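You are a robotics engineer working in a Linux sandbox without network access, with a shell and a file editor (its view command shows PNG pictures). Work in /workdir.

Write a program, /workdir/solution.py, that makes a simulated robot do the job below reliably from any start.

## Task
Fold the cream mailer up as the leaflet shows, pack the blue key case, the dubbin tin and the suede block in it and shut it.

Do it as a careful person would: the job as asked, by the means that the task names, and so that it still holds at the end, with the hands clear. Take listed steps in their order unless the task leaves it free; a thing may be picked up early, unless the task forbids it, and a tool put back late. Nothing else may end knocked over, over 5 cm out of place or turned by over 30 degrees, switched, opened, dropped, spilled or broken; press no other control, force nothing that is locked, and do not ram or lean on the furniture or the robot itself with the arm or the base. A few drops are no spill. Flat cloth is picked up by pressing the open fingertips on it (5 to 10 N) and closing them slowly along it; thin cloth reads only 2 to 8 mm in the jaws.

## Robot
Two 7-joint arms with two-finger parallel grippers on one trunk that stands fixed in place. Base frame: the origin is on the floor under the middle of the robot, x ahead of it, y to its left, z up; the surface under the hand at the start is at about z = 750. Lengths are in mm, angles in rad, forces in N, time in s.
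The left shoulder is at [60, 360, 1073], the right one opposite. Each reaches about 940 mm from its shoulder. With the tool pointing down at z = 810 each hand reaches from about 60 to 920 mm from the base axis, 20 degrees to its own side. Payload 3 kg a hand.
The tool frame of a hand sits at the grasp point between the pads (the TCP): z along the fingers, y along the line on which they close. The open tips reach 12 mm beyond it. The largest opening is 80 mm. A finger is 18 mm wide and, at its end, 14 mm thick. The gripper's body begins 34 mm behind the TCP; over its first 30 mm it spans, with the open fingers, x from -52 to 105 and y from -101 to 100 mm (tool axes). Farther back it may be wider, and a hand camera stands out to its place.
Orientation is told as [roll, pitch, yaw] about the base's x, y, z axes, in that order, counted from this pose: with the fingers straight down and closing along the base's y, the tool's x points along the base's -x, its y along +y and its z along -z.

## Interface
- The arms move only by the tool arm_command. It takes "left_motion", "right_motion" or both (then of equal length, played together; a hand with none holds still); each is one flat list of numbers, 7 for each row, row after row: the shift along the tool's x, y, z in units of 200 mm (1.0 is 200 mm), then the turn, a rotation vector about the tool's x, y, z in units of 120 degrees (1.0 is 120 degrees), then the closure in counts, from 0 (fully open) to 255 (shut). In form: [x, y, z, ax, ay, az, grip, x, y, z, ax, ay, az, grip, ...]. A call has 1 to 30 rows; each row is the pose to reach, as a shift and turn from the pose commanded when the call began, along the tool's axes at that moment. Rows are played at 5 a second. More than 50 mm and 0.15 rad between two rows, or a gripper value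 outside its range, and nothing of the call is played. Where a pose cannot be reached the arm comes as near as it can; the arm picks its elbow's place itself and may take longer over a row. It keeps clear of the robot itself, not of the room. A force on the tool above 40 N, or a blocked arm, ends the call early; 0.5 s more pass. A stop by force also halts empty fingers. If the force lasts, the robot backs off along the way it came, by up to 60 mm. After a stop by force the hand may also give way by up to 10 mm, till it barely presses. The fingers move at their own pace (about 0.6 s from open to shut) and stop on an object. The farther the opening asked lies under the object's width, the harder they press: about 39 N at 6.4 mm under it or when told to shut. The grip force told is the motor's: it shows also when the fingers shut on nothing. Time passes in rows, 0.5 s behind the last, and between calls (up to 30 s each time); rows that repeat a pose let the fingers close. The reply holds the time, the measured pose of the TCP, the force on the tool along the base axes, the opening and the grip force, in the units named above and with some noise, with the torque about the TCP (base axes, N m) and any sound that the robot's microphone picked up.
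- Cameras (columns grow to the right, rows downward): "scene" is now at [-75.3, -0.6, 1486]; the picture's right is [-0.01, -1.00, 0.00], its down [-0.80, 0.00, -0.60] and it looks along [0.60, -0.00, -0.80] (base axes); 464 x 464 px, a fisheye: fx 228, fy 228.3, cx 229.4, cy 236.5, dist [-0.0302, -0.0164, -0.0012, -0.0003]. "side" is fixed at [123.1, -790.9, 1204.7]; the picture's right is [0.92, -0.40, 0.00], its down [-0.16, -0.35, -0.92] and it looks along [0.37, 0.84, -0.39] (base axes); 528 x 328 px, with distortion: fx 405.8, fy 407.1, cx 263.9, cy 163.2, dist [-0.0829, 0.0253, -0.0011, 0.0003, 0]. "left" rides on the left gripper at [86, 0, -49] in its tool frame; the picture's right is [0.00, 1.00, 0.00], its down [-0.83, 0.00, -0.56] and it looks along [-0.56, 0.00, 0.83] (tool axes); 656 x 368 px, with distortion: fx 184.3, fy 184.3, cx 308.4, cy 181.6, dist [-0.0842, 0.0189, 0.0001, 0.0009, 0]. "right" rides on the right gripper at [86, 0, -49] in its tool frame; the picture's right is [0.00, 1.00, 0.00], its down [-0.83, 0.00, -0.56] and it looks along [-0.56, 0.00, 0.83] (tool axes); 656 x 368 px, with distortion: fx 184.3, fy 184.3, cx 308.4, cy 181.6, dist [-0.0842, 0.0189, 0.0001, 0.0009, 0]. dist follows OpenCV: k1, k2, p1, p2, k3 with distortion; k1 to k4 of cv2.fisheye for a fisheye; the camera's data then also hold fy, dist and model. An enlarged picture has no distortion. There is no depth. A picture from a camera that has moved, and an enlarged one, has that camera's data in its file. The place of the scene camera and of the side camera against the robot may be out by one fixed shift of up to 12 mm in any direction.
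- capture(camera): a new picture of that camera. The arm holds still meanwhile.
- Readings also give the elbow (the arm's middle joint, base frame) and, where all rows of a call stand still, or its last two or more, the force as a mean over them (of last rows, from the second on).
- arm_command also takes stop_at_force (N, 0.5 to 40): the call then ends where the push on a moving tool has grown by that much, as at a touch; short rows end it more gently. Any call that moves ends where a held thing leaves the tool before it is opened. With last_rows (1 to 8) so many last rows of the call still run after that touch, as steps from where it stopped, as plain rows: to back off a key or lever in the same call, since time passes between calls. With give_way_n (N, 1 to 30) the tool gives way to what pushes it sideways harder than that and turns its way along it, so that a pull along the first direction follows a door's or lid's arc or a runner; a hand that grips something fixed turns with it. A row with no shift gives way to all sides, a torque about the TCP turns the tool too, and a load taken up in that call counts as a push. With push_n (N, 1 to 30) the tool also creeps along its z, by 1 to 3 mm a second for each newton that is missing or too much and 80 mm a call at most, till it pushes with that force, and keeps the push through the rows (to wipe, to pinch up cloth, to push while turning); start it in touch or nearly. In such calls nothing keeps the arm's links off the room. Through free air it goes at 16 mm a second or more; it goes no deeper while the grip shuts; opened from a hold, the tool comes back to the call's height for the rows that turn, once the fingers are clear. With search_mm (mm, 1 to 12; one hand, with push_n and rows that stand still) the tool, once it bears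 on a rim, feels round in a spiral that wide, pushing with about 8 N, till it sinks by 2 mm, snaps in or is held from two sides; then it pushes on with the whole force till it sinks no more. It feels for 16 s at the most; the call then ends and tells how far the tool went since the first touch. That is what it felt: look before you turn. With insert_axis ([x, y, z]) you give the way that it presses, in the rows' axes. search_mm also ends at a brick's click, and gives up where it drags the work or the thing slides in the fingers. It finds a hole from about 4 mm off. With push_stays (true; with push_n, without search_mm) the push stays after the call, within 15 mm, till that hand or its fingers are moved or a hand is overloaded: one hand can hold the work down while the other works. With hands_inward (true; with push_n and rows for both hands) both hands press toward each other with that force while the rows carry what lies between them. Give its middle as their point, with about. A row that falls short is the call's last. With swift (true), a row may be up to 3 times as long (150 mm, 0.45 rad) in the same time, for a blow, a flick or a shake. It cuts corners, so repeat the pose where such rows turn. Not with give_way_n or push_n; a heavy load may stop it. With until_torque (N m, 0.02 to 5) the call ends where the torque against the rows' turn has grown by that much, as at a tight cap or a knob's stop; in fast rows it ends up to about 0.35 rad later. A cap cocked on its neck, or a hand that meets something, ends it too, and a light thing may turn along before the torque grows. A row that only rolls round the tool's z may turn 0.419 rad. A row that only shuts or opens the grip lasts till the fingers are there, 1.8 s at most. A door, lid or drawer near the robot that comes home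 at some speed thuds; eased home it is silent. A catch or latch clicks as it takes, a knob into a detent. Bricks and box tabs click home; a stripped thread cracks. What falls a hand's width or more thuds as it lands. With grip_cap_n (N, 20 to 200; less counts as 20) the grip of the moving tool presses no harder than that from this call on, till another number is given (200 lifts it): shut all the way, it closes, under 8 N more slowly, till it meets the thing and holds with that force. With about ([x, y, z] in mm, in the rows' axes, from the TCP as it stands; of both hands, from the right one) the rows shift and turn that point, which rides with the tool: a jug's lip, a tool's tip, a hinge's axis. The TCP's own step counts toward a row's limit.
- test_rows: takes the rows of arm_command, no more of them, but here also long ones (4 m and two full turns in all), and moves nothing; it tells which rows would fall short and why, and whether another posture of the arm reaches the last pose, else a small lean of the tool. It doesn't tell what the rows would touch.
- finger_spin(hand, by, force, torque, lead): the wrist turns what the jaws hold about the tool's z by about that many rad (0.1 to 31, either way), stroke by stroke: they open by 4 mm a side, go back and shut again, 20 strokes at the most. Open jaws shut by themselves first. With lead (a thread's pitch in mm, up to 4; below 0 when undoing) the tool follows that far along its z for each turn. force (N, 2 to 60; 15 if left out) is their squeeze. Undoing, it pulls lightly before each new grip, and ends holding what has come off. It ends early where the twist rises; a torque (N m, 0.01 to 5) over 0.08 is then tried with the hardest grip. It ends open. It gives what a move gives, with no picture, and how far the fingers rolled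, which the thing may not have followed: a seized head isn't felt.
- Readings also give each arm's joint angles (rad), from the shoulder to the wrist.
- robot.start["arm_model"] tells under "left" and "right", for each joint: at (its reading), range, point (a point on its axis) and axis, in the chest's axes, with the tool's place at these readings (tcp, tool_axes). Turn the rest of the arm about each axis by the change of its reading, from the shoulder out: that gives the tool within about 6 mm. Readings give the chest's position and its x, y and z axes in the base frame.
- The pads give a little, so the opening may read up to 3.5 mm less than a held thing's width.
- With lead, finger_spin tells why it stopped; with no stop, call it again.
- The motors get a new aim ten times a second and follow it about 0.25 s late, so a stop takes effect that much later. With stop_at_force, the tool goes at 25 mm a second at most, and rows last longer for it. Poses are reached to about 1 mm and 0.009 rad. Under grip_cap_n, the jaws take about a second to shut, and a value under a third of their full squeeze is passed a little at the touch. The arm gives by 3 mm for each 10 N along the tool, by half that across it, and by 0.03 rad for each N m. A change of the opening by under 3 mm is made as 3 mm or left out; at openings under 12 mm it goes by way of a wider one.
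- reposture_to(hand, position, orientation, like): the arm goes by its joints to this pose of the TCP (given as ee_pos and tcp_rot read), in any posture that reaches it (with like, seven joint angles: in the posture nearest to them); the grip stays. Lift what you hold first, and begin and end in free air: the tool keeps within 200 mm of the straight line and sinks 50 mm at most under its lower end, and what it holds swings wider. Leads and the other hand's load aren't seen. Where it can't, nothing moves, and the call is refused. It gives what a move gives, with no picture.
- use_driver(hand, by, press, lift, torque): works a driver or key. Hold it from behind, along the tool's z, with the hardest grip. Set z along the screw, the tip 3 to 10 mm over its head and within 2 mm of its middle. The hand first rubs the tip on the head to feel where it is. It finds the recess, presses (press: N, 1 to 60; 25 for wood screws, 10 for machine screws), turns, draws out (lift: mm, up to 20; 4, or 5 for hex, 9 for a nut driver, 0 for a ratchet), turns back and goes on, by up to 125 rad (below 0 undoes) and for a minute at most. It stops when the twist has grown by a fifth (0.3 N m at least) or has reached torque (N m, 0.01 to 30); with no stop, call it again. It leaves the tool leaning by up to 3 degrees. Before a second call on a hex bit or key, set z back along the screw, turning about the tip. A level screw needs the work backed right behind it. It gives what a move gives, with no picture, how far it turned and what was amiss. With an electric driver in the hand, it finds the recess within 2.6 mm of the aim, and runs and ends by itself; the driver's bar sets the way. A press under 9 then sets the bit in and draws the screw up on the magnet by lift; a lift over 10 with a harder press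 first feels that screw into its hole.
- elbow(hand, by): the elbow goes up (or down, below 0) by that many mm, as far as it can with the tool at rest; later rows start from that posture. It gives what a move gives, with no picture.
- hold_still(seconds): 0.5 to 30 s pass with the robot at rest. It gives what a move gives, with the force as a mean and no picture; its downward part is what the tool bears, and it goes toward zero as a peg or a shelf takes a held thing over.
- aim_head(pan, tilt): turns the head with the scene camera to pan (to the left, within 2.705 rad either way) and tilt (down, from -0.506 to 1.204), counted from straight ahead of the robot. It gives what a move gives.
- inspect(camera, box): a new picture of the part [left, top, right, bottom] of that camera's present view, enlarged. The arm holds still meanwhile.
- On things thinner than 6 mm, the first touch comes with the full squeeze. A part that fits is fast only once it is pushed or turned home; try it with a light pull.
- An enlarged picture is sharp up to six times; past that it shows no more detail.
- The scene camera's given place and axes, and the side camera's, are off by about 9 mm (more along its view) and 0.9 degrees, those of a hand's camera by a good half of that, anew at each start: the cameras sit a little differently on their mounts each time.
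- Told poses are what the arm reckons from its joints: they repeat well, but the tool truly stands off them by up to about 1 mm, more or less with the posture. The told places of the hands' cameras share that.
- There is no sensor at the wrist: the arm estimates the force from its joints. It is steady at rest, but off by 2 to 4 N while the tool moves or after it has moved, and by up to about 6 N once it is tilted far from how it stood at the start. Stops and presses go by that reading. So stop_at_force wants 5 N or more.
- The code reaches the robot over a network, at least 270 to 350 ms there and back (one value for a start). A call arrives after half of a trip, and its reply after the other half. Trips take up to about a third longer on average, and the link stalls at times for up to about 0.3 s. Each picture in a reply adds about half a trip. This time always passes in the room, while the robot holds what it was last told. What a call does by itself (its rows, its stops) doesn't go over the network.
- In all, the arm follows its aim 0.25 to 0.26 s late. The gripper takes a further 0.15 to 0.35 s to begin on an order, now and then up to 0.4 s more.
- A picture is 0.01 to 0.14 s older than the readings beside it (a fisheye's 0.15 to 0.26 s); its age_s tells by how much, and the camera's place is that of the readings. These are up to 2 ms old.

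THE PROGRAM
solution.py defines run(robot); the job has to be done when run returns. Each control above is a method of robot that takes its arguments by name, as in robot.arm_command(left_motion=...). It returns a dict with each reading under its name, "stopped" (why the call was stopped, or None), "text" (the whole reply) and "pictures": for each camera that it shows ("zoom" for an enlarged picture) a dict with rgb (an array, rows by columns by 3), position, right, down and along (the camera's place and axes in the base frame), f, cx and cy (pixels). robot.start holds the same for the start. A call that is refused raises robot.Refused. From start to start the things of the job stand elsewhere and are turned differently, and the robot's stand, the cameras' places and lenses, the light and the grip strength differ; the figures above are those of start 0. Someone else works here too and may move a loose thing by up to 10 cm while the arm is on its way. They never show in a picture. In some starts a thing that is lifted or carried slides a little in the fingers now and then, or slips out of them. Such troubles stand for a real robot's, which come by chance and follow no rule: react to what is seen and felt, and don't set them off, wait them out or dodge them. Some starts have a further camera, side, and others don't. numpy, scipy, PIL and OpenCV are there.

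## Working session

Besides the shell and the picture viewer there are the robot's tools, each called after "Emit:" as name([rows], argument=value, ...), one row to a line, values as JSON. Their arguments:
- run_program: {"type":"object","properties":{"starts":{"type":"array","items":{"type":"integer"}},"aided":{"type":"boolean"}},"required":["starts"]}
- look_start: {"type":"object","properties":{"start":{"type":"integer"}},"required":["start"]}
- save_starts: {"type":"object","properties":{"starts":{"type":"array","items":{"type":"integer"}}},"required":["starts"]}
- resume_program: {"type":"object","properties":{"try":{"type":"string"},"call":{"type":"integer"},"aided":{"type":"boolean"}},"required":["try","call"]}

Start 0 reads:
time_s: 0.0
left_ee_pos: [516.3, 193.9, 1001.6]
left_tcp_rot: [0.0, 0.0, 0.002]
left_contact_force: [0.0, 0.0, 0.0]
left_wrist_torque: [0.0, 0.0, 0.0]
left_grip_width: 80.0
left_finger_force: 0.1
left_joint angles: [0.269, -0.094, 0.08, 2.372, 0.01, 0.864, 0.342]
left_elbow: [107.7, 340.1, 1394.9]
right_ee_pos: [496.4, -206.6, 1025.8]
right_tcp_rot: [0.0, 0.0, 0.0]
right_contact_force: [0.0, 0.0, 0.0]
right_wrist_torque: [0.0, 0.0, 0.0]
right_grip_width: 80.0
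right_finger_force: 0.1
right_joint angles: [0.218, -0.201, 0.117, 2.419, 0.03, 0.922, 0.316]
right_elbow: [74.8, -346.9, 1399.0]
chest position: [-0.2, -0.0, 1073.0]
chest axes: [[1.0, 0.0004, 0.0], [-0.0004, 1.0, 0.0], [0.0, 0.0, 1.0]]
head pan, tilt: [-0.005, 0.929]
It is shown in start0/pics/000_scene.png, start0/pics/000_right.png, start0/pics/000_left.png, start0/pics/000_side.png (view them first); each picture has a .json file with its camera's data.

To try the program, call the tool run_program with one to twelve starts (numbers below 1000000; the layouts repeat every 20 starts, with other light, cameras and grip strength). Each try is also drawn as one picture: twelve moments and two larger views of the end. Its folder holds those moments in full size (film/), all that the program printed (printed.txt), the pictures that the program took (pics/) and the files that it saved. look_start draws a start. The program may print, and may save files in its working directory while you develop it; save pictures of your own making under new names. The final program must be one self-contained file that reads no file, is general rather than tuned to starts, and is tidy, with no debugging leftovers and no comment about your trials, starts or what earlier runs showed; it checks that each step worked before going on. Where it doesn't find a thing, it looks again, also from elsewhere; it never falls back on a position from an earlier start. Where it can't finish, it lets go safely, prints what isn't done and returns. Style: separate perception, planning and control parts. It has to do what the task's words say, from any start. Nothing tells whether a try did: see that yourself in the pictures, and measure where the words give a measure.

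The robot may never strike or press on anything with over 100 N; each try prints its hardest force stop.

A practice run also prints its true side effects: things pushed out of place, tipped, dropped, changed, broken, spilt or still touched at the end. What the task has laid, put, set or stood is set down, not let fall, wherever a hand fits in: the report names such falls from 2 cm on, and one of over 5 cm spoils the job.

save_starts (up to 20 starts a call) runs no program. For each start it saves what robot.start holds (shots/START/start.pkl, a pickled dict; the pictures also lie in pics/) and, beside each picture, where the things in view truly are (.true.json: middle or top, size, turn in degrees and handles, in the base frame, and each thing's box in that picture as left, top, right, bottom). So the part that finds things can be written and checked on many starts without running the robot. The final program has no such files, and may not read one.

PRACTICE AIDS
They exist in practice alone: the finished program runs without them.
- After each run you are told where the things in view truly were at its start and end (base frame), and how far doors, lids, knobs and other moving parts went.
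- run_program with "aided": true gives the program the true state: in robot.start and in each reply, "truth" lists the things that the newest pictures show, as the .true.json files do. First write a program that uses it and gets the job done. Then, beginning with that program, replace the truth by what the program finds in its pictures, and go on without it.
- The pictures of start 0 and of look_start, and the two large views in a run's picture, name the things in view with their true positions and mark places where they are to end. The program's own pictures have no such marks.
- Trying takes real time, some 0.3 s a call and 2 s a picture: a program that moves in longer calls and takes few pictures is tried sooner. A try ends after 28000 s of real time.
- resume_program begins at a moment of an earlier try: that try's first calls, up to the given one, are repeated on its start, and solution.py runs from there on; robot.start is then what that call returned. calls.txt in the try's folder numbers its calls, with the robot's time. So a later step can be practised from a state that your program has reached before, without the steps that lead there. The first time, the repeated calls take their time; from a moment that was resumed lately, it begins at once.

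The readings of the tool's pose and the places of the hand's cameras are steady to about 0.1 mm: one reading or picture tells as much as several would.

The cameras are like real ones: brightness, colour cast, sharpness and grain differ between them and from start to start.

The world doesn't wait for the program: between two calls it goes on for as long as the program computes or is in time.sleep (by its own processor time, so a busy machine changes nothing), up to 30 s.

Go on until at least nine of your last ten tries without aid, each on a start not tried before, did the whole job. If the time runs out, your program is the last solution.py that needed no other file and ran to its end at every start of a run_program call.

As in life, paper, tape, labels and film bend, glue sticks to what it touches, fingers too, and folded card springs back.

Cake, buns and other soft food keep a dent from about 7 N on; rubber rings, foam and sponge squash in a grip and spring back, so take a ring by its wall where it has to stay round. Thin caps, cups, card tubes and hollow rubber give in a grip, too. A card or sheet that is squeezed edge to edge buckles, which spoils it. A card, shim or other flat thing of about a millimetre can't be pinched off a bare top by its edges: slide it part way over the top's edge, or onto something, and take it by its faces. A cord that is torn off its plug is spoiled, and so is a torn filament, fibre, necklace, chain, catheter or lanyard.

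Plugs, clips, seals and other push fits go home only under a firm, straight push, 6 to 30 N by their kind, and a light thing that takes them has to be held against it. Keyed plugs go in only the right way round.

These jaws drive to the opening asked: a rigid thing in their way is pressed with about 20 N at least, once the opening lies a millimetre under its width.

```bash
cd /workdir; ls -laR . | head -50; cat start0/pics/*.json; python3 -V; nproc; free -g
```

```text
.:
total 16
drwxr-xr-x  4 agent agent 4096 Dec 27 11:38 .
drwxr-xr-x 22 root  root  4096 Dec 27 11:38 ..
drwxr-xr-x  2 agent agent 4096 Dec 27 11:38 pics
drwxr-xr-x  3 agent agent 4096 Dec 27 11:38 start0

./pics:
total 8
drwxr-xr-x 2 agent agent 4096 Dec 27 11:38 .
drwxr-xr-x 4 agent agent 4096 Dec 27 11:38 ..

./start0:
total 12
drwxr-xr-x 3 agent agent 4096 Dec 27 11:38 .
drwxr-xr-x 4 agent agent 4096 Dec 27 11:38 ..
drwxr-xr-x 2 agent agent 4096 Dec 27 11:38 pics

./start0/pics:
total 1312
drwxr-xr-x 2 agent agent   4096 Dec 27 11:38 .
drwxr-xr-x 3 agent agent   4096 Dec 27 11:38 ..
-rw-r--r-- 1 agent agent    271 Jan  1  1970 000_left.json
-rw-r--r-- 1 agent agent 356746 Jan  1  1970 000_left.png
-rw-r--r-- 1 agent agent    271 Jan  1  1970 000_right.json
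-rw-r--r-- 1 agent agent 346898 Jan  1  1970 000_right.png
-rw-r--r-- 1 agent agent    272 Jan  1  1970 000_scene.json
-rw-r--r-- 1 agent agent 344901 Jan  1  1970 000_scene.png
-rw-r--r-- 1 agent agent    276 Jan  1  1970 000_side.json
-rw-r--r-- 1 agent agent 260568 Jan  1  1970 000_side.png
{"position": [430.1, 193.9, 1051.1], "right": [-0.0022, 1.0, 0.0015], "down": [0.8269, 0.0011, 0.5624], "along": [0.5624, 0.0024, -0.8269], "f": 184.3, "cx": 308.4, "cy": 181.6, "fy": 184.3, "dist": [-0.0842, 0.0189, 0.0001, 0.0009, 0], "model": "radial", "age_s": 0.049}{"position": [410.8, -207.1, 1074.7], "right": [-0.0016, 1.0, 0.001], "down": [0.8269, 0.0007, 0.5624], "along": [0.5624, 0.0018, -0.8269], "f": 184.3, "cx": 308.4, "cy": 181.6, "fy": 184.3, "dist": [-0.0842, 0.0189, 0.0001, 0.0009, 0], "model": "radial", "age_s": 0.043}{"position": [-75.3, -0.6, 1486.0], "right": [-0.0053, -1.0, 0.0], "down": [-0.8009, 0.0042, -0.5988], "along": [0.5988, -0.0032, -0.8009], "f": 228.0, "cx": 229.4, "cy": 236.5, "fy": 228.3, "dist": [-0.0302, -0.0164, -0.0012, -0.0003], "model": "fisheye", "age_s": 0.194}{"position": [123.1, -790.9, 1204.7], "right": [0.9161, -0.4011, 0.0], "down": [-0.1554, -0.3548, -0.9219], "along": [0.3697, 0.8445, -0.3874], "f": 405.8, "cx": 263.9, "cy": 163.2, "fy": 407.1, "dist": [-0.0829, 0.0253, -0.0011, 0.0003, 0], "model": "radial", "age_s": 0.106}Python 3.13.15
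2
               total        used        free      shared  buff/cache   available
Mem:               3           0           3           0           0           3
Swap:              0           0           0
```

View /workdir/start0/pics/000_scene.png

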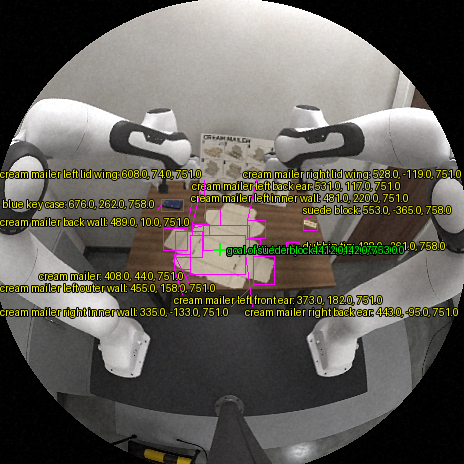

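View /workdir/start0/pics/000_right.png

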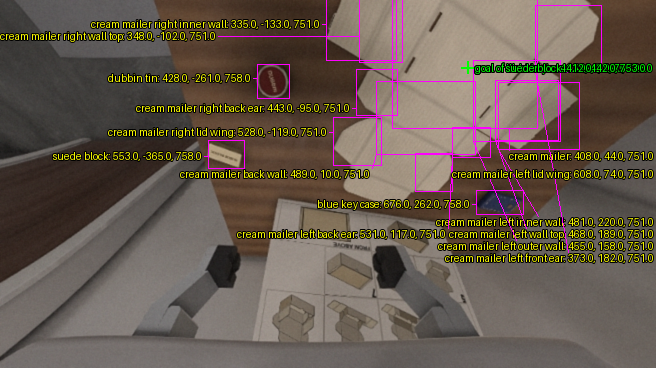

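View /workdir/start0/pics/000_left.png

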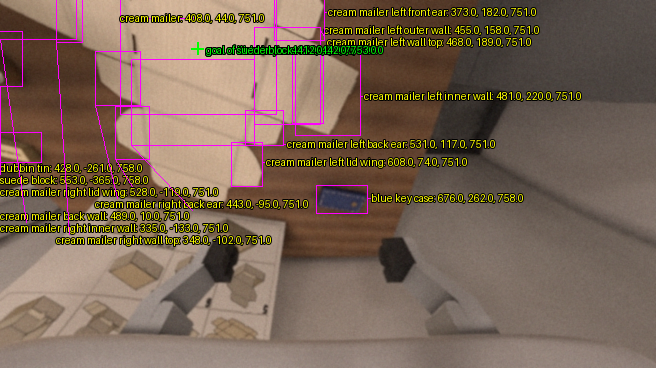

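View /workdir/start0/pics/000_side.png

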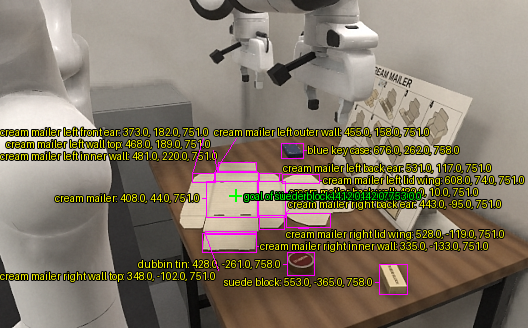

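Emit:
save_starts(starts=[0,1,2,3,4,5,6,7,8,9,10,11,12,13,14,15,16,17,18,19])

```text
shots/0: start.pkl, pics/000_scene.true.json, pics/000_right.true.json, pics/000_left.true.json, pics/000_side.true.json
shots/1: start.pkl, pics/000_scene.true.json, pics/000_right.true.json, pics/000_left.true.json, pics/000_side.true.json
shots/2: start.pkl, pics/000_scene.true.json, pics/000_right.true.json, pics/000_left.true.json, pics/000_side.true.json
shots/3: start.pkl, pics/000_scene.true.json, pics/000_right.true.json, pics/000_left.true.json, pics/000_side.true.json
shots/4: start.pkl, pics/000_scene.true.json, pics/000_right.true.json, pics/000_left.true.json, pics/000_side.true.json
shots/5: start.pkl, pics/000_scene.true.json, pics/000_right.true.json, pics/000_left.true.json, pics/000_side.true.json
shots/6: start.pkl, pics/000_scene.true.json, pics/000_right.true.json, pics/000_left.true.json, pics/000_side.true.json
shots/7: start.pkl, pics/000_scene.true.json, pics/000_right.true.json, pics/000_left.true.json, pics/000_side.true.json
shots/8: start.pkl, pics/000_scene.true.json, pics/000_right.true.json, pics/000_left.true.json, pics/000_side.true.json
shots/9: start.pkl, pics/000_scene.true.json, pics/000_right.true.json, pics/000_left.true.json, pics/000_side.true.json
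shots/10: start.pkl, pics/000_scene.true.json, pics/000_right.true.json, pics/000_left.true.json, pics/000_side.true.json
shots/11: start.pkl, pics/000_scene.true.json, pics/000_right.true.json, pics/000_left.true.json, pics/000_side.true.json
shots/12: start.pkl, pics/000_scene.true.json, pics/000_right.true.json, pics/000_left.true.json, pics/000_side.true.json
shots/13: start.pkl, pics/000_scene.true.json, pics/000_right.true.json, pics/000_left.true.json, pics/000_side.true.json
shots/14: start.pkl, pics/000_scene.true.json, pics/000_right.true.json, pics/000_left.true.json, pics/000_side.true.json
shots/15: start.pkl, pics/000_scene.true.json, pics/000_right.true.json, pics/000_left.true.json, pics/000_side.true.json
shots/16: start.pkl, pics/000_scene.true.json, pics/000_right.true.json, pics/000_left.true.json, pics/000_side.true.json
shots/17: start.pkl, pics/000_scene.true.json, pics/000_right.true.json, pics/000_left.true.json, pics/000_side.true.json
shots/18: start.pkl, pics/000_scene.true.json, pics/000_right.true.json, pics/000_left.true.json, pics/000_side.true.json
shots/19: start.pkl, pics/000_scene.true.json, pics/000_right.true.json, pics/000_left.true.json, pics/000_side.true.json
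```

```bash
cd /workdir; ls shots/0 shots/0/pics; cat shots/0/pics/000_scene.true.json; echo; python3 -c "
import pickle
d=pickle.load(open('shots/0/start.pkl','rb'))
for k,v in d.items():
    if k=='pictures':
        for c,p in v.items(): print(c,{a:(b if a!='rgb' else b.shape) for a,b in p.items()})
    else: print(k,':',v)
"; pip list 2>/dev/null
```

```text
shots/0:
pics
start.pkl

shots/0/pics:
000_left.json
000_left.png
000_left.true.json
000_right.json
000_right.png
000_right.true.json
000_scene.json
000_scene.png
000_scene.true.json
000_side.json
000_side.png
000_side.true.json
{"time_s": 0.0, "things": [{"name": "cream mailer", "centre": [408.0, 44.0, 751.0], "size": [186.0, 113.0, 3.0], "yaw": -112.0, "tilt": 0, "foot_top_z": [750.0, 753.0], "box": [190, 235, 245, 274]}, {"name": "blue key case", "centre": [676.0, 262.0, 758.0], "size": [95.0, 50.0, 17.0], "yaw": 77.0, "tilt": 0, "foot_top_z": [750.0, 767.0], "box": [161, 199, 183, 211]}, {"name": "cream mailer inside", "top": [412.0, 42.0, 753.0], "size": [142.0, 86.0], "yaw": -112.0}, {"name": "dubbin tin", "centre": [428.0, -261.0, 758.0], "size": [48.0, 48.0, 17.0], "yaw": 13.0, "tilt": 0, "foot_top_z": [750.0, 767.0], "box": [286, 242, 299, 254]}, {"name": "suede block", "centre": [553.0, -365.0, 758.0], "size": [62.0, 30.0, 17.0], "yaw": -113.0, "tilt": 0, "foot_top_z": [750.0, 767.0], "box": [303, 219, 317, 230]}, {"name": "cream mailer left inner wall", "centre": [481.0, 220.0, 751.0], "handles": [[489.0, 241.0, 751.0]], "moves": "turns", "axis": [0.92, -0.38, 0.0], "pivot": [469.0, 192.0, 751.0], "now": 0.0, "shut_open": [90.0, 0.0], "box": [163, 228, 187, 250]}, {"name": "cream mailer left wall top", "centre": [468.0, 189.0, 751.0], "moves": "turns", "axis": [0.92, -0.38, 0.0], "pivot": [467.0, 186.0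, 751.0], "now": 0.0, "shut_open": [90.0, 0.0]}, {"name": "cream mailer left outer wall", "centre": [455.0, 158.0, 751.0], "moves": "turns", "axis": [0.92, -0.38, 0.0], "pivot": [444.0, 130.0, 751.0], "now": -0.0, "shut_open": [90.0, 0.0], "box": [175, 231, 202, 257]}, {"name": "cream mailer left back ear", "centre": [531.0, 117.0, 751.0], "handles": [[535.0, 137.0, 751.0]], "moves": "turns", "axis": [0.92, -0.38, 0.0], "pivot": [523.0, 93.0, 751.0], "now": 0.0, "shut_open": [90.0, 0.0], "box": [192, 224, 209, 235]}, {"name": "cream mailer left front ear", "centre": [373.0, 182.0, 751.0], "handles": [[384.0, 199.0, 751.0]], "moves": "turns", "axis": [0.92, -0.38, 0.0], "pivot": [361.0, 160.0, 751.0], "now": -0.0, "shut_open": [90.0, 0.0], "box": [174, 254, 190, 269]}, {"name": "cream mailer right lid wing", "centre": [528.0, -119.0, 751.0], "handles": [[530.0, -143.0, 751.0]], "moves": "turns", "axis": [-0.92, 0.38, 0.0], "pivot": [535.0, -97.0, 751.0], "now": 0.0, "shut_open": [90.0, 0.0], "box": [247, 220, 265, 238]}, {"name": "cream mailer left lid wing", "centre": [608.0, 74.0, 751.0], "handles": [[627.0, 90.0, 751.0]], "moves": "turns", "axis": [0.92, -0.38, 0.0], "pivot": [597.0, 54.0, 751.0], "now": 0.0, "shut_open": [90.0, 0.0], "box": [205, 209, 220, 225]}, {"name": "cream mailer right back ear", "centre": [443.0, -95.0, 751.0], "handles": [[432.0, -112.0, 751.0]], "moves": "turns", "axis": [-0.92, 0.38, 0.0], "pivot": [455.0, -73.0, 751.0], "now": 0.0, "shut_open": [90.0, 0.0], "box": [245, 239, 260, 253]}, {"name": "cream mailer back wall", "centre": [489.0, 10.0, 751.0], "moves": "turns", "axis": [-0.38, -0.92, 0.0], "pivot": [460.0, 22.0, 751.0], "now": -0.0, "shut_open": [90.0, 0.0], "box": [203, 225, 249, 250]}, {"name": "cream mailer right inner wall", "centre":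 [335.0, -133.0, 751.0], "handles": [[327.0, -154.0, 751.0]], "moves": "turns", "axis": [-0.92, 0.38, 0.0], "pivot": [346.0, -105.0, 751.0], "now": 0.0, "shut_open": [90.0, 0.0], "box": [253, 256, 274, 284]}, {"name": "cream mailer right wall top", "centre": [348.0, -102.0, 751.0], "moves": "turns", "axis": [-0.92, 0.38, 0.0], "pivot": [349.0, -99.0, 751.0], "now": 0.0, "shut_open": [90.0, 0.0]}]}
stopped : None
text : time_s: 0.0
left_ee_pos: [516.3, 193.9, 1001.6]
left_tcp_rot: [0.0, 0.0, 0.002]
left_contact_force: [0.0, 0.0, 0.0]
left_wrist_torque: [0.0, 0.0, 0.0]
left_grip_width: 80.0
left_finger_force: 0.1
left_joint angles: [0.269, -0.094, 0.08, 2.372, 0.01, 0.864, 0.342]
left_elbow: [107.7, 340.1, 1394.9]
right_ee_pos: [496.4, -206.6, 1025.8]
right_tcp_rot: [0.0, 0.0, 0.0]
right_contact_force: [0.0, 0.0, 0.0]
right_wrist_torque: [0.0, 0.0, 0.0]
right_grip_width: 80.0
right_finger_force: 0.1
right_joint angles: [0.218, -0.201, 0.117, 2.419, 0.03, 0.922, 0.316]
right_elbow: [74.8, -346.9, 1399.0]
chest position: [-0.2, -0.0, 1073.0]
chest axes: [[1.0, 0.0004, 0.0], [-0.0004, 1.0, 0.0], [0.0, 0.0, 1.0]]
head pan, tilt: [-0.005, 0.929]
time_s : 0.0
left_ee_pos : [516.3, 193.9, 1001.6]
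left_tcp_rot : [0.0, 0.0, 0.002]
left_contact_force : [0.0, 0.0, 0.0]
left_wrist_torque : [0.0, 0.0, 0.0]
left_grip_width : 80.0
left_finger_force : 0.1
left_joint angles : [0.269, -0.094, 0.08, 2.372, 0.01, 0.864, 0.342]
left_elbow : [107.7, 340.1, 1394.9]
right_ee_pos : [496.4, -206.6, 1025.8]
right_tcp_rot : [0.0, 0.0, 0.0]
right_contact_force : [0.0, 0.0, 0.0]
right_wrist_torque : [0.0, 0.0, 0.0]
right_grip_width : 80.0
right_finger_force : 0.1
right_joint angles : [0.218, -0.201, 0.117, 2.419, 0.03, 0.922, 0.316]
right_elbow : [74.8, -346.9, 1399.0]
chest position : [-0.2, -0.0, 1073.0]
chest axes : [[1.0, 0.0004, 0.0], [-0.0004, 1.0, 0.0], [0.0, 0.0, 1.0]]
head pan, tilt : [-0.005, 0.929]
scene {'position': array([-7.530e+01, -6.000e-01,  1.486e+03]), 'right': array([-0.0053, -1.    ,  0.    ]), 'down': array([-0.8009,  0.0042, -0.5988]), 'along': array([ 0.5988, -0.0032, -0.8009]), 'f': 228.0, 'cx': 229.4, 'cy': 236.5, 'fy': 228.3, 'dist': array([-0.0302, -0.0164, -0.0012, -0.0003]), 'model': 'fisheye', 'age_s': 0.194, 'rgb': (464, 464, 3)}
right {'position': array([ 410.8, -207.1, 1074.7]), 'right': array([-0.0016,  1.    ,  0.001 ]), 'down': array([8.269e-01, 7.000e-04, 5.624e-01]), 'along': array([ 0.5624,  0.0018, -0.8269]), 'f': 184.3, 'cx': 308.4, 'cy': 181.6, 'fy': 184.3, 'dist': array([-0.0842,  0.0189,  0.0001,  0.0009,  0.    ]), 'model': 'radial', 'age_s': 0.043, 'rgb': (368, 656, 3)}
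left {'position': array([ 430.1,  193.9, 1051.1]), 'right': array([-0.0022,  1.    ,  0.0015]), 'down': array([0.8269, 0.0011, 0.5624]), 'along': array([ 0.5624,  0.0024, -0.8269]), 'f': 184.3, 'cx': 308.4, 'cy': 181.6, 'fy': 184.3, 'dist': array([-0.0842,  0.0189,  0.0001,  0.0009,  0.    ]), 'model': 'radial', 'age_s': 0.049, 'rgb': (368, 656, 3)}
side {'position': array([ 123.1, -790.9, 1204.7]), 'right': array([ 0.9161, -0.4011,  0.    ]), 'down': array([-0.1554, -0.3548, -0.9219]), 'along': array([ 0.3697,  0.8445, -0.3874]), 'f': 405.8, 'cx': 263.9, 'cy': 163.2, 'fy': 407.1, 'dist': array([-0.0829,  0.0253, -0.0011,  0.0003,  0.    ]), 'model': 'radial', 'age_s': 0.106, 'rgb': (328, 528, 3)}
arm_model : {'left': {'at': [0.26861, -0.09477, 0.08046, 2.37243, 0.00977, 0.86411, 0.34296], 'range': [[-2.86234, 2.86234], [-1.72788, 1.72788], [-2.86234, 2.86234], [0.10472, 3.03687], [-2.86234, 2.86234], [-0.57596, 3.12414], [-3.64774, 2.07694]], 'point': [[60.0, 360.0, 0.0], [60.0, 360.0, 0.0], [31.2, 367.9, 314.6], [108.3, 339.8, 322.4], [433.5, 223.1, 135.6], [433.5, 223.1, 135.6], [516.4, 193.6, 28.6]], 'axis': [[0.0, 0.0, -1.0], [0.2654, 0.9641, 0.0], [0.0913, -0.0251, -0.9955], [0.3416, 0.9398, 0.0076], [-0.7162, 0.2551, 0.6497], [0.3357, 0.942, 0.0002], [0.0003, -0.0004, 1.0]], 'slides': [False, False, False, False, False, False, False], 'tcp': [516.4, 193.6, -71.4], 'tool_axes': [[-1.0, -0.0005, 0.0003], [-0.0005, 1.0, 0.0004], [-0.0003, 0.0004, -1.0]]}, 'right': {'at': [0.21764, -0.19984, 0.11746, 2.41815, 0.0295, 0.92206, 0.31503], 'range': [[-2.86234, 2.86234], [-1.72788, 1.72788], [-2.86234, 2.86234], [0.10472, 3.03687], [-2.86234, 2.86234], [-0.57596, 3.12414], [-3.64774, 2.07694]], 'point': [[60.0, -360.0, 0.0], [60.0, -360.0, 0.0], [-1.3, -373.5, 309.7], [75.1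, -346.8, 326.0], [412.6, -234.2, 159.7], [412.6, -234.2, 159.7], [496.3, -206.9, 52.7]], 'axis': [[0.0, 0.0, 1.0], [-0.2159, 0.9764, 0.0], [-0.1938, -0.0429, 0.9801], [-0.3265, 0.9449, -0.0233], [0.7577, 0.247, -0.6041], [-0.3097, 0.9508, 0.0003], [0.0001, 0.0003, -1.0]], 'slides': [False, False, False, False, False, False, False], 'tcp': [496.3, -206.9, -47.3], 'tool_axes': [[-1.0, 0.0002, -0.0001], [0.0002, 1.0, 0.0003], [0.0001, 0.0003, -1.0]]}}
```

```bash
cd /workdir; python3 -c "
import json,glob
for s in range(20):
    th={}
    for f in glob.glob(f'shots/{s}/pics/*.true.json'):
        for t in json.load(open(f))['things']: th[t['name']]=t
    print('---',s, len(th))
    for n in ['cream mailer','cream mailer inside','blue key case','dubbin tin','suede block']:
        t=th.get(n)
        if t: print('  ',n,t.get('centre',t.get('top')),t['size'],t['yaw'])
    print('   others',[n for n in th if not n.startswith('cream mailer') and n not in ['blue key case','dubbin tin','suede block']])
    if s<2:
        for n,t in th.items(): print(n,t)
"; python3 -c "
import cv2,numpy as np
for c in ['scene','side','left','right']:
    ims=[cv2.imread(f'shots/{s}/pics/000_{c}.png') for s in range(20)]
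    print(c,[None if i is None else i.shape for i in ims][:3])
ims=[cv2.imread(f'shots/{s}/pics/000_scene.png')[110:330,110:360] for s in range(20)]
ims=[cv2.resize(i,None,fx=1.5,fy=1.5,interpolation=cv2.INTER_CUBIC) for i in ims]
cv2.imwrite('pics/all_scene.png',np.vstack([np.hstack(ims[r*5:r*5+5]) for r in range(4)]))
"; python3 -c "import scipy,cv2,numpy,PIL;print(scipy.__version__,cv2.__version__,numpy.__version__)"; python3 -c "import matplotlib"; python3 -c "import mujoco"
```

```text
--- 0 16
   cream mailer [408.0, 44.0, 751.0] [186.0, 113.0, 3.0] -112.0
   cream mailer inside [412.0, 42.0, 753.0] [142.0, 86.0] -112.0
   blue key case [676.0, 262.0, 758.0] [95.0, 50.0, 17.0] 77.0
   dubbin tin [428.0, -261.0, 758.0] [48.0, 48.0, 17.0] 13.0
   suede block [553.0, -365.0, 758.0] [62.0, 30.0, 17.0] -113.0
   others []
cream mailer {'name': 'cream mailer', 'centre': [408.0, 44.0, 751.0], 'size': [186.0, 113.0, 3.0], 'yaw': -112.0, 'tilt': 0, 'foot_top_z': [750.0, 753.0], 'box': [120, -10, 276, 114]}
blue key case {'name': 'blue key case', 'centre': [676.0, 262.0, 758.0], 'size': [95.0, 50.0, 17.0], 'yaw': 77.0, 'tilt': 0, 'foot_top_z': [750.0, 767.0], 'box': [316, 185, 367, 213]}
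cream mailer inside {'name': 'cream mailer inside', 'top': [412.0, 42.0, 753.0], 'size': [142.0, 86.0], 'yaw': -112.0}
dubbin tin {'name': 'dubbin tin', 'centre': [428.0, -261.0, 758.0], 'size': [48.0, 48.0, 17.0], 'yaw': 13.0, 'tilt': 0, 'foot_top_z': [750.0, 767.0], 'box': [-61, 31, 22, 86]}
suede block {'name': 'suede block', 'centre': [553.0, -365.0, 758.0], 'size': [62.0, 30.0, 17.0], 'yaw': -113.0, 'tilt': 0, 'foot_top_z': [750.0, 767.0], 'box': [-42, 132, 41, 162]}
cream mailer left inner wall {'name': 'cream mailer left inner wall', 'centre': [481.0, 220.0, 751.0], 'handles': [[489.0, 241.0, 751.0]], 'moves': 'turns', 'axis': [0.92, -0.38, 0.0], 'pivot': [469.0, 192.0, 751.0], 'now': 0.0, 'shut_open': [90.0, 0.0], 'box': [295, 52, 360, 135]}
cream mailer left wall top {'name': 'cream mailer left wall top', 'centre': [468.0, 189.0, 751.0], 'moves': 'turns', 'axis': [0.92, -0.38, 0.0], 'pivot': [467.0, 186.0, 751.0], 'now': 0.0, 'shut_open': [90.0, 0.0], 'box': [292, 50, 323, 123]}
cream mailer left outer wall {'name': 'cream mailer left outer wall', 'centre': [455.0, 158.0, 751.0], 'moves': 'turns', 'axis': [0.92, -0.38, 0.0], 'pivot': [444.0, 130.0, 751.0], 'now': -0.0, 'shut_open': [90.0, 0.0], 'box': [254, 27, 320, 124]}
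cream mailer left back ear {'name': 'cream mailer left back ear', 'centre': [531.0, 117.0, 751.0], 'handles': [[535.0, 137.0, 751.0]], 'moves': 'turns', 'axis': [0.92, -0.38, 0.0], 'pivot': [523.0, 93.0, 751.0], 'now': 0.0, 'shut_open': [90.0, 0.0], 'box': [245, 110, 283, 145]}
cream mailer left front ear {'name': 'cream mailer left front ear', 'centre': [373.0, 182.0, 751.0], 'handles': [[384.0, 199.0, 751.0]], 'moves': 'turns', 'axis': [0.92, -0.38, 0.0], 'pivot': [361.0, 160.0, 751.0], 'now': -0.0, 'shut_open': [90.0, 0.0], 'box': [274, -11, 324, 40]}
cream mailer right lid wing {'name': 'cream mailer right lid wing', 'centre': [528.0, -119.0, 751.0], 'handles': [[530.0, -143.0, 751.0]], 'moves': 'turns', 'axis': [-0.92, 0.38, 0.0], 'pivot': [535.0, -97.0, 751.0], 'now': 0.0, 'shut_open': [90.0, 0.0], 'box': [115, 106, 149, 159]}
cream mailer left lid wing {'name': 'cream mailer left lid wing', 'centre': [608.0, 74.0, 751.0], 'handles': [[627.0, 90.0, 751.0]], 'moves': 'turns', 'axis': [0.92, -0.38, 0.0], 'pivot': [597.0, 54.0, 751.0], 'now': 0.0, 'shut_open': [90.0, 0.0], 'box': [231, 142, 262, 186]}
cream mailer right back ear {'name': 'cream mailer right back ear', 'centre': [443.0, -95.0, 751.0], 'handles': [[432.0, -112.0, 751.0]], 'moves': 'turns', 'axis': [-0.92, 0.38, 0.0], 'pivot': [455.0, -73.0, 751.0], 'now': 0.0, 'shut_open': [90.0, 0.0], 'box': [95, 51, 140, 105]}
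cream mailer back wall {'name': 'cream mailer back wall', 'centre': [489.0, 10.0, 751.0], 'moves': 'turns', 'axis': [-0.38, -0.92, 0.0], 'pivot': [460.0, 22.0, 751.0], 'now': -0.0, 'shut_open': [90.0, 0.0], 'box': [131, 59, 254, 145]}
cream mailer right inner wall {'name': 'cream mailer right inner wall', 'centre': [335.0, -133.0, 751.0], 'handles': [[327.0, -154.0, 751.0]], 'moves': 'turns', 'axis': [-0.92, 0.38, 0.0], 'pivot': [346.0, -105.0, 751.0], 'now': 0.0, 'shut_open': [90.0, 0.0], 'box': [-23, -27, 76, 39]}
cream mailer right wall top {'name': 'cream mailer right wall top', 'centre': [348.0, -102.0, 751.0], 'moves': 'turns', 'axis': [-0.92, 0.38, 0.0], 'pivot': [349.0, -99.0, 751.0], 'now': 0.0, 'shut_open': [90.0, 0.0], 'box': [56, -12, 82, 42]}
--- 1 16
   cream mailer [434.0, -136.0, 751.0] [186.0, 113.0, 3.0] -63.0
   cream mailer inside [438.0, -134.0, 753.0] [142.0, 86.0] -63.0
   blue key case [533.0, 226.0, 758.0] [95.0, 50.0, 17.0] -9.0
   dubbin tin [626.0, -308.0, 758.0] [48.0, 48.0, 17.0] 59.0
   suede block [712.0, -278.0, 758.0] [62.0, 30.0, 17.0] 34.0
   others ['leaflet']
cream mailer {'name': 'cream mailer', 'centre': [434.0, -136.0, 751.0], 'size': [186.0, 113.0, 3.0], 'yaw': -63.0, 'tilt': 0, 'foot_top_z': [750.0, 753.0], 'box': [92, -9, 153, 26]}
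blue key case {'name': 'blue key case', 'centre': [533.0, 226.0, 758.0], 'size': [95.0, 50.0, 17.0], 'yaw': -9.0, 'tilt': 0, 'foot_top_z': [750.0, 767.0], 'box': [356, -10, 412, 63]}
cream mailer inside {'name': 'cream mailer inside', 'top': [438.0, -134.0, 753.0], 'size': [142.0, 86.0], 'yaw': -63.0}
dubbin tin {'name': 'dubbin tin', 'centre': [626.0, -308.0, 758.0], 'size': [48.0, 48.0, 17.0], 'yaw': 59.0, 'tilt': 0, 'foot_top_z': [750.0, 767.0], 'box': [70, 79, 109, 108]}
suede block {'name': 'suede block', 'centre': [712.0, -278.0, 758.0], 'size': [62.0, 30.0, 17.0], 'yaw': 34.0, 'tilt': 0, 'foot_top_z': [750.0, 767.0], 'box': [109, 119, 148, 152]}
cream mailer right inner wall {'name': 'cream mailer right inner wall', 'centre': [522.0, -306.0, 751.0], 'handles': [[532.0, -326.0, 751.0]], 'moves': 'turns', 'axis': [-0.89, -0.46, 0.0], 'pivot': [508.0, -279.0, 751.0], 'now': 0.0, 'shut_open': [90.0, 0.0], 'box': [-40, -31, 97, 65]}
cream mailer right wall top {'name': 'cream mailer right wall top', 'centre': [506.0, -276.0, 751.0], 'moves': 'turns', 'axis': [-0.89, -0.46, 0.0], 'pivot': [505.0, -273.0, 751.0], 'now': 0.0, 'shut_open': [90.0, 0.0], 'box': [31, -16, 99, 48]}
cream mailer right outer wall {'name': 'cream mailer right outer wall', 'centre': [491.0, -246.0, 751.0], 'moves': 'turns', 'axis': [-0.89, -0.46, 0.0], 'pivot': [477.0, -219.0, 751.0], 'now': -0.0, 'shut_open': [90.0, 0.0], 'box': [37, -15, 122, 48]}
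cream mailer right back ear {'name': 'cream mailer right back ear', 'centre': [563.0, -199.0, 751.0], 'handles': [[568.0, -218.0, 751.0]], 'moves': 'turns', 'axis': [-0.89, -0.46, 0.0], 'pivot': [553.0, -176.0, 751.0], 'now': 0.0, 'shut_open': [90.0, 0.0], 'box': [107, 26, 155, 71]}
cream mailer right front ear {'name': 'cream mailer right front ear', 'centre': [411.0, -277.0, 751.0], 'handles': [[423.0, -293.0, 751.0]], 'moves': 'turns', 'axis': [-0.89, -0.46, 0.0], 'pivot': [397.0, -256.0, 751.0], 'now': -0.0, 'shut_open': [90.0, 0.0]}
leaflet {'name': 'leaflet', 'centre': [848.0, 40.0, 895.0], 'size': [420.0, 136.0, 290.0], 'yaw': -96.0, 'tilt': 0, 'foot_top_z': [750.0, 1040.0], 'box': [90, 154, 408, 332]}
cream mailer right lid wing {'name': 'cream mailer right lid wing', 'centre': [636.0, -150.0, 751.0], 'handles': [[656.0, -164.0, 751.0]], 'moves': 'turns', 'axis': [-0.89, -0.46, 0.0], 'pivot': [624.0, -131.0, 751.0], 'now': 0.0, 'shut_open': [90.0, 0.0], 'box': [152, 60, 200, 118]}
cream mailer tuck flap {'name': 'cream mailer tuck flap', 'centre': [661.0, -20.0, 751.0], 'handles': [[677.0, -11.0, 751.0]], 'moves': 'turns', 'axis': [0.46, -0.89, 0.0], 'pivot': [636.0, -32.0, 751.0], 'now': -0.0, 'shut_open': [90.0, 0.0], 'box': [201, 72, 278, 134]}
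cream mailer back wall {'name': 'cream mailer back wall', 'centre': [512.0, -96.0, 751.0], 'moves': 'turns', 'axis': [0.46, -0.89, 0.0], 'pivot': [485.0, -110.0, 751.0], 'now': -0.0, 'shut_open': [90.0, 0.0], 'box': [122, -9, 234, 65]}
cream mailer front wall {'name': 'cream mailer front wall', 'centre': [357.0, -176.0, 751.0], 'moves': 'turns', 'axis': [-0.46, 0.89, 0.0], 'pivot': [384.0, -162.0, 751.0], 'now': 0.0, 'shut_open': [90.0, 0.0]}
cream mailer left lid wing {'name': 'cream mailer left lid wing', 'centre': [541.0, 36.0, 751.0], 'handles': [[541.0, 60.0, 751.0]], 'moves': 'turns', 'axis': [0.89, 0.46, 0.0], 'pivot': [549.0, 15.0, 751.0], 'now': 0.0, 'shut_open': [90.0, 0.0], 'box': [227, -2, 287, 68]}
--- 2 16
   cream mailer [419.0, 71.0, 751.0] [186.0, 113.0, 3.0] -57.0
   cream mailer inside [423.0, 74.0, 753.0] [142.0, 86.0] -57.0
   blue key case [455.0, 370.0, 758.0] [95.0, 50.0, 17.0] -143.0
   dubbin tin [631.0, -185.0, 758.0] [48.0, 48.0, 17.0] -42.0
   suede block [429.0, -212.0, 758.0] [62.0, 30.0, 17.0] -159.0
   others []
--- 3 16
   cream mailer [492.0, 108.0, 751.0] [186.0, 113.0, 3.0] -52.0
   cream mailer inside [495.0, 110.0, 753.0] [142.0, 86.0] -52.0
   blue key case [667.0, 376.0, 758.0] [95.0, 50.0, 17.0] 166.0
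   dubbin tin [491.0, -146.0, 758.0] [48.0, 48.0, 17.0] 54.0
   suede block [702.0, -169.0, 758.0] [62.0, 30.0, 17.0] 7.0
   others []
--- 4 16
   cream mailer [497.0, 30.0, 751.0] [186.0, 113.0, 3.0] -178.0
   cream mailer inside [497.0, 26.0, 753.0] [142.0, 86.0] -178.0
   blue key case [624.0, 351.0, 758.0] [95.0, 50.0, 17.0] 118.0
   dubbin tin [708.0, -251.0, 758.0] [48.0, 48.0, 17.0] -173.0
   suede block [307.0, -217.0, 758.0] [62.0, 30.0, 17.0] 91.0
   others ['leaflet']
--- 5 16
   cream mailer [406.0, -7.0, 751.0] [186.0, 113.0, 3.0] -66.0
   cream mailer inside [409.0, -6.0, 753.0] [142.0, 86.0] -66.0
   blue key case [642.0, 331.0, 758.0] [95.0, 50.0, 17.0] 67.0
   dubbin tin [427.0, -274.0, 758.0] [48.0, 48.0, 17.0] -68.0
   suede block [632.0, -260.0, 758.0] [62.0, 30.0, 17.0] 167.0
   others ['leaflet']
--- 6 16
   cream mailer [421.0, 49.0, 751.0] [186.0, 113.0, 3.0] -79.0
   cream mailer inside [424.0, 50.0, 753.0] [142.0, 86.0] -79.0
   blue key case [502.0, 341.0, 758.0] [95.0, 50.0, 17.0] -62.0
   dubbin tin [621.0, -203.0, 758.0] [48.0, 48.0, 17.0] 161.0
   suede block [747.0, -97.0, 758.0] [62.0, 30.0, 17.0] -19.0
   others ['leaflet']
--- 7 16
   cream mailer [464.0, -7.0, 751.0] [186.0, 113.0, 3.0] -105.0
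   cream mailer inside [468.0, -8.0, 753.0] [142.0, 86.0] -105.0
   blue key case [643.0, 181.0, 758.0] [95.0, 50.0, 17.0] 70.0
   dubbin tin [640.0, -298.0, 758.0] [48.0, 48.0, 17.0] -144.0
   suede block [524.0, -262.0, 758.0] [62.0, 30.0, 17.0] -22.0
   others ['leaflet']
--- 8 16
   cream mailer [489.0, 45.0, 751.0] [186.0, 113.0, 3.0] -97.0
   cream mailer inside [493.0, 45.0, 753.0] [142.0, 86.0] -97.0
   blue key case [472.0, 361.0, 758.0] [95.0, 50.0, 17.0] 169.0
   dubbin tin [385.0, -218.0, 758.0] [48.0, 48.0, 17.0] -51.0
   suede block [678.0, -237.0, 758.0] [62.0, 30.0, 17.0] -14.0
   others []
--- 9 16
   cream mailer [514.0, 137.0, 751.0] [186.0, 113.0, 3.0] 147.0
   cream mailer inside [511.0, 133.0, 753.0] [142.0, 86.0] 147.0
   blue key case [490.0, 380.0, 758.0] [95.0, 50.0, 17.0] 68.0
   dubbin tin [646.0, -102.0, 758.0] [48.0, 48.0, 17.0] -90.0
   suede block [573.0, -176.0, 758.0] [62.0, 30.0, 17.0] -5.0
   others []
--- 10 16
   cream mailer [418.0, 13.0, 751.0] [186.0, 113.0, 3.0] -121.0
   cream mailer inside [421.0, 11.0, 753.0] [142.0, 86.0] -121.0
   blue key case [618.0, 287.0, 758.0] [95.0, 50.0, 17.0] -134.0
   dubbin tin [397.0, -253.0, 758.0] [48.0, 48.0, 17.0] 164.0
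   suede block [597.0, -233.0, 758.0] [62.0, 30.0, 17.0] 160.0
   others ['leaflet']
--- 11 16
   cream mailer [625.0, -182.0, 751.0] [186.0, 113.0, 3.0] -5.0
   cream mailer inside [625.0, -178.0, 753.0] [142.0, 86.0] -5.0
   blue key case [537.0, 274.0, 758.0] [95.0, 50.0, 17.0] -47.0
   dubbin tin [462.0, -381.0, 758.0] [48.0, 48.0, 17.0] 15.0
   suede block [774.0, -329.0, 758.0] [62.0, 30.0, 17.0] 27.0
   others []
--- 12 16
   cream mailer [439.0, 43.0, 751.0] [186.0, 113.0, 3.0] -88.0
   cream mailer inside [443.0, 43.0, 753.0] [142.0, 86.0] -88.0
   blue key case [549.0, 298.0, 758.0] [95.0, 50.0, 17.0] -177.0
   dubbin tin [489.0, -299.0, 758.0] [48.0, 48.0, 17.0] 176.0
   suede block [364.0, -392.0, 758.0] [62.0, 30.0, 17.0] 9.0
   others ['leaflet']
--- 13 16
   cream mailer [489.0, 103.0, 751.0] [186.0, 113.0, 3.0] -125.0
   cream mailer inside [492.0, 101.0, 753.0] [142.0, 86.0] -125.0
   blue key case [607.0, 377.0, 758.0] [95.0, 50.0, 17.0] -126.0
   dubbin tin [629.0, -183.0, 758.0] [48.0, 48.0, 17.0] 120.0
   suede block [474.0, -154.0, 758.0] [62.0, 30.0, 17.0] 168.0
   others ['leaflet']
--- 14 16
   cream mailer [530.0, 0.0, 751.0] [186.0, 113.0, 3.0] 67.0
   cream mailer inside [526.0, 1.0, 753.0] [142.0, 86.0] 67.0
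   blue key case [587.0, 334.0, 758.0] [95.0, 50.0, 17.0] 70.0
   dubbin tin [401.0, -285.0, 758.0] [48.0, 48.0, 17.0] -69.0
   suede block [619.0, -249.0, 758.0] [62.0, 30.0, 17.0] 6.0
   others []
--- 15 16
   cream mailer [493.0, 52.0, 751.0] [186.0, 113.0, 3.0] -66.0
   cream mailer inside [496.0, 53.0, 753.0] [142.0, 86.0] -66.0
   blue key case [566.0, 358.0, 758.0] [95.0, 50.0, 17.0] -45.0
   dubbin tin [544.0, -228.0, 758.0] [48.0, 48.0, 17.0] -55.0
   suede block [666.0, -278.0, 758.0] [62.0, 30.0, 17.0] 22.0
   others ['leaflet']
--- 16 16
   cream mailer [417.0, 24.0, 751.0] [186.0, 113.0, 3.0] -65.0
   cream mailer inside [421.0, 26.0, 753.0] [142.0, 86.0] -65.0
   blue key case [768.0, 326.0, 758.0] [95.0, 50.0, 17.0] -165.0
   dubbin tin [486.0, -256.0, 758.0] [48.0, 48.0, 17.0] -19.0
   suede block [556.0, -249.0, 758.0] [62.0, 30.0, 17.0] 77.0
   others ['leaflet']
--- 17 16
   cream mailer [403.0, 3.0, 751.0] [186.0, 113.0, 3.0] -91.0
   cream mailer inside [407.0, 3.0, 753.0] [142.0, 86.0] -91.0
   blue key case [623.0, 300.0, 758.0] [95.0, 50.0, 17.0] -105.0
   dubbin tin [423.0, -266.0, 758.0] [48.0, 48.0, 17.0] 6.0
   suede block [618.0, -174.0, 758.0] [62.0, 30.0, 17.0] -155.0
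   others ['leaflet']
--- 18 16
   cream mailer [456.0, 34.0, 751.0] [186.0, 113.0, 3.0] -75.0
   cream mailer inside [460.0, 35.0, 753.0] [142.0, 86.0] -75.0
   blue key case [694.0, 280.0, 758.0] [95.0, 50.0, 17.0] 79.0
   dubbin tin [724.0, -172.0, 758.0] [48.0, 48.0, 17.0] 80.0
   suede block [613.0, -211.0, 758.0] [62.0, 30.0, 17.0] 58.0
   others []
--- 19 16
   cream mailer [535.0, 36.0, 751.0] [186.0, 113.0, 3.0] 82.0
   cream mailer inside [531.0, 37.0, 753.0] [142.0, 86.0] 82.0
   blue key case [578.0, 332.0, 758.0] [95.0, 50.0, 17.0] 136.0
   dubbin tin [569.0, -248.0, 758.0] [48.0, 48.0, 17.0] 47.0
   suede block [737.0, -217.0, 758.0] [62.0, 30.0, 17.0] -137.0
   others ['leaflet']
scene [(464, 464, 3), (464, 464, 3), (464, 464, 3)]
side [(328, 528, 3), (328, 528, 3), (328, 528, 3)]
left [(368, 656, 3), (368, 656, 3), (368, 656, 3)]
right [(368, 656, 3), (368, 656, 3), (368, 656, 3)]
1.16.1 4.12.0 2.3.5Traceback (most recent call last):
  File "<string>", line 1, in <module>
    import matplotlib
ModuleNotFoundError: No module named 'matplotlib'
```

View /workdir/pics/all_scene.png

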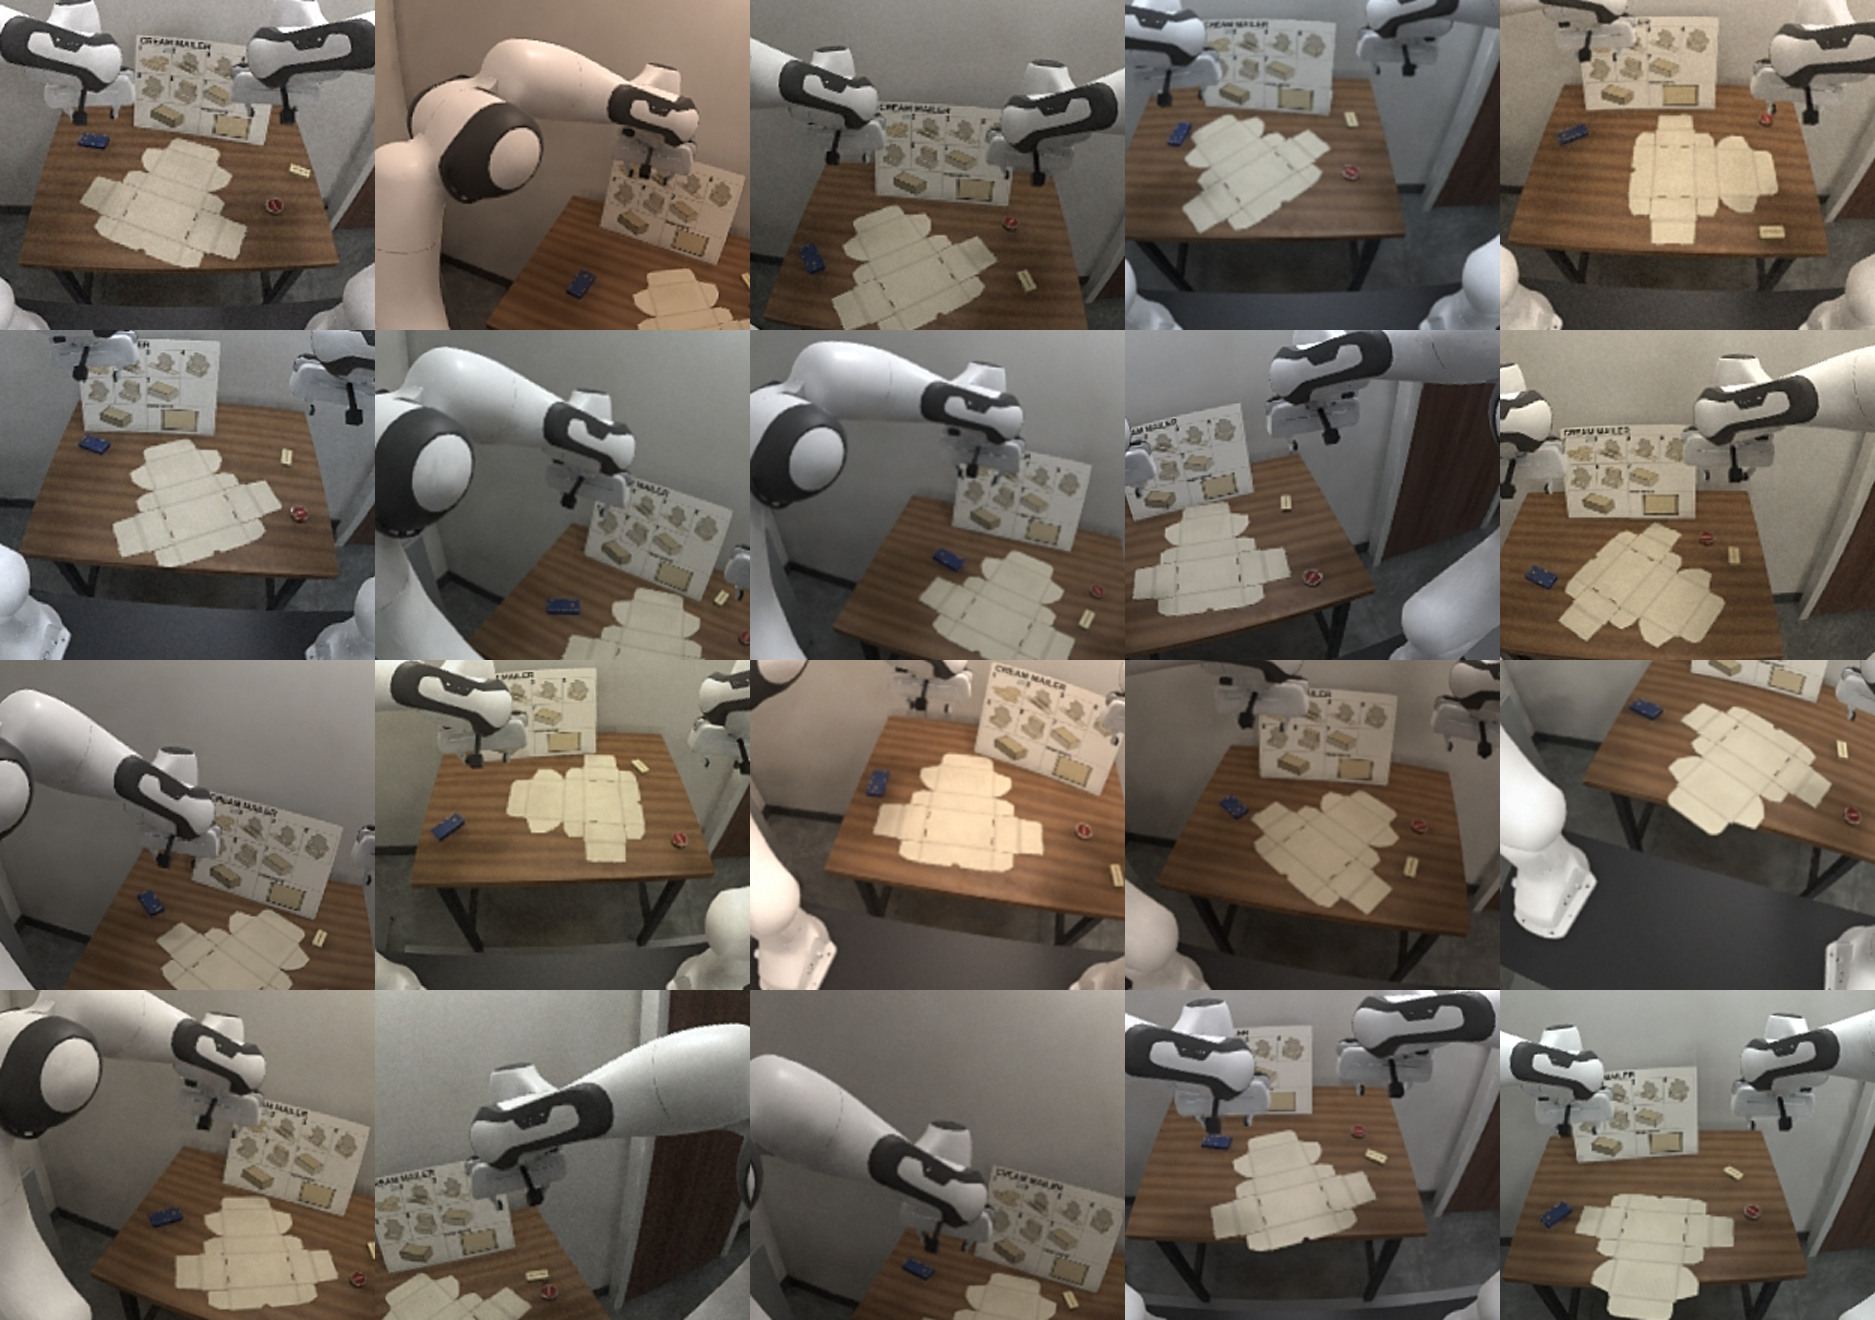

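```bash
cd /workdir; python3 -c "import mujoco; print(mujoco.__version__)"; python3 - <<'E'
import importlib.metadata as m
print(sorted((d.metadata['Name'],d.version) for d in m.distributions()))
E
which gcc g++ cc
cat > solution.py <<'E'
import numpy as np, cv2
def run(robot):
    r=robot.inspect(camera='scene', box=[195,128,295,213])
    print(r['text'])
    for k,v in r['pictures']['zoom'].items(): print(k, v if k!='rgb' else v.shape)
    r=robot.inspect(camera='scene', box=[150,195,290,300])
    for k,v in r['pictures']['zoom'].items(): print(k, v if k!='rgb' else v.shape)
    print(robot.start['truth'])
    print([a for a in dir(robot) if not a.startswith('_')])
    # look at leaflet with right hand
    r=robot.reposture_to(hand='left', position=[400,400,1050], orientation=[0,0,0])
    print(r['text'])
    r=robot.reposture_to(hand='right', position=[620,-30,980], orientation=[0,-1.45,0])
    print(r['text'])
    r=robot.capture(camera='right')
    print(r['text'])
    r=robot.inspect(camera='right', box=[160,0,460,260])
    for k,v in r['pictures']['zoom'].items(): print(k, v if k!='rgb' else v.shape)
    r=robot.capture(camera='side')
E
```

```text
3.10.0
[('PyOpenGL', '3.1.10'), ('absl-py', '2.2.2'), ('etils', '1.12.0'), ('fsspec', '2024.12.0'), ('glfw', '2.10.0'), ('importlib_resources', '6.4.4'), ('mujoco', '3.10.0'), ('numpy', '2.3.5'), ('opencv-python-headless', '4.12.0.88'), ('pillow', '12.3.0'), ('scipy', '1.16.1'), ('typing_extensions', '4.15.0'), ('zipp', '3.21.0')]which: no gcc in (/usr/local/sbin:/usr/local/bin:/usr/sbin:/usr/bin:/sbin:/bin)
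which: no g++ in (/usr/local/sbin:/usr/local/bin:/usr/sbin:/usr/bin:/sbin:/bin)
which: no cc in (/usr/local/sbin:/usr/local/bin:/usr/sbin:/usr/bin:/sbin:/bin)
```

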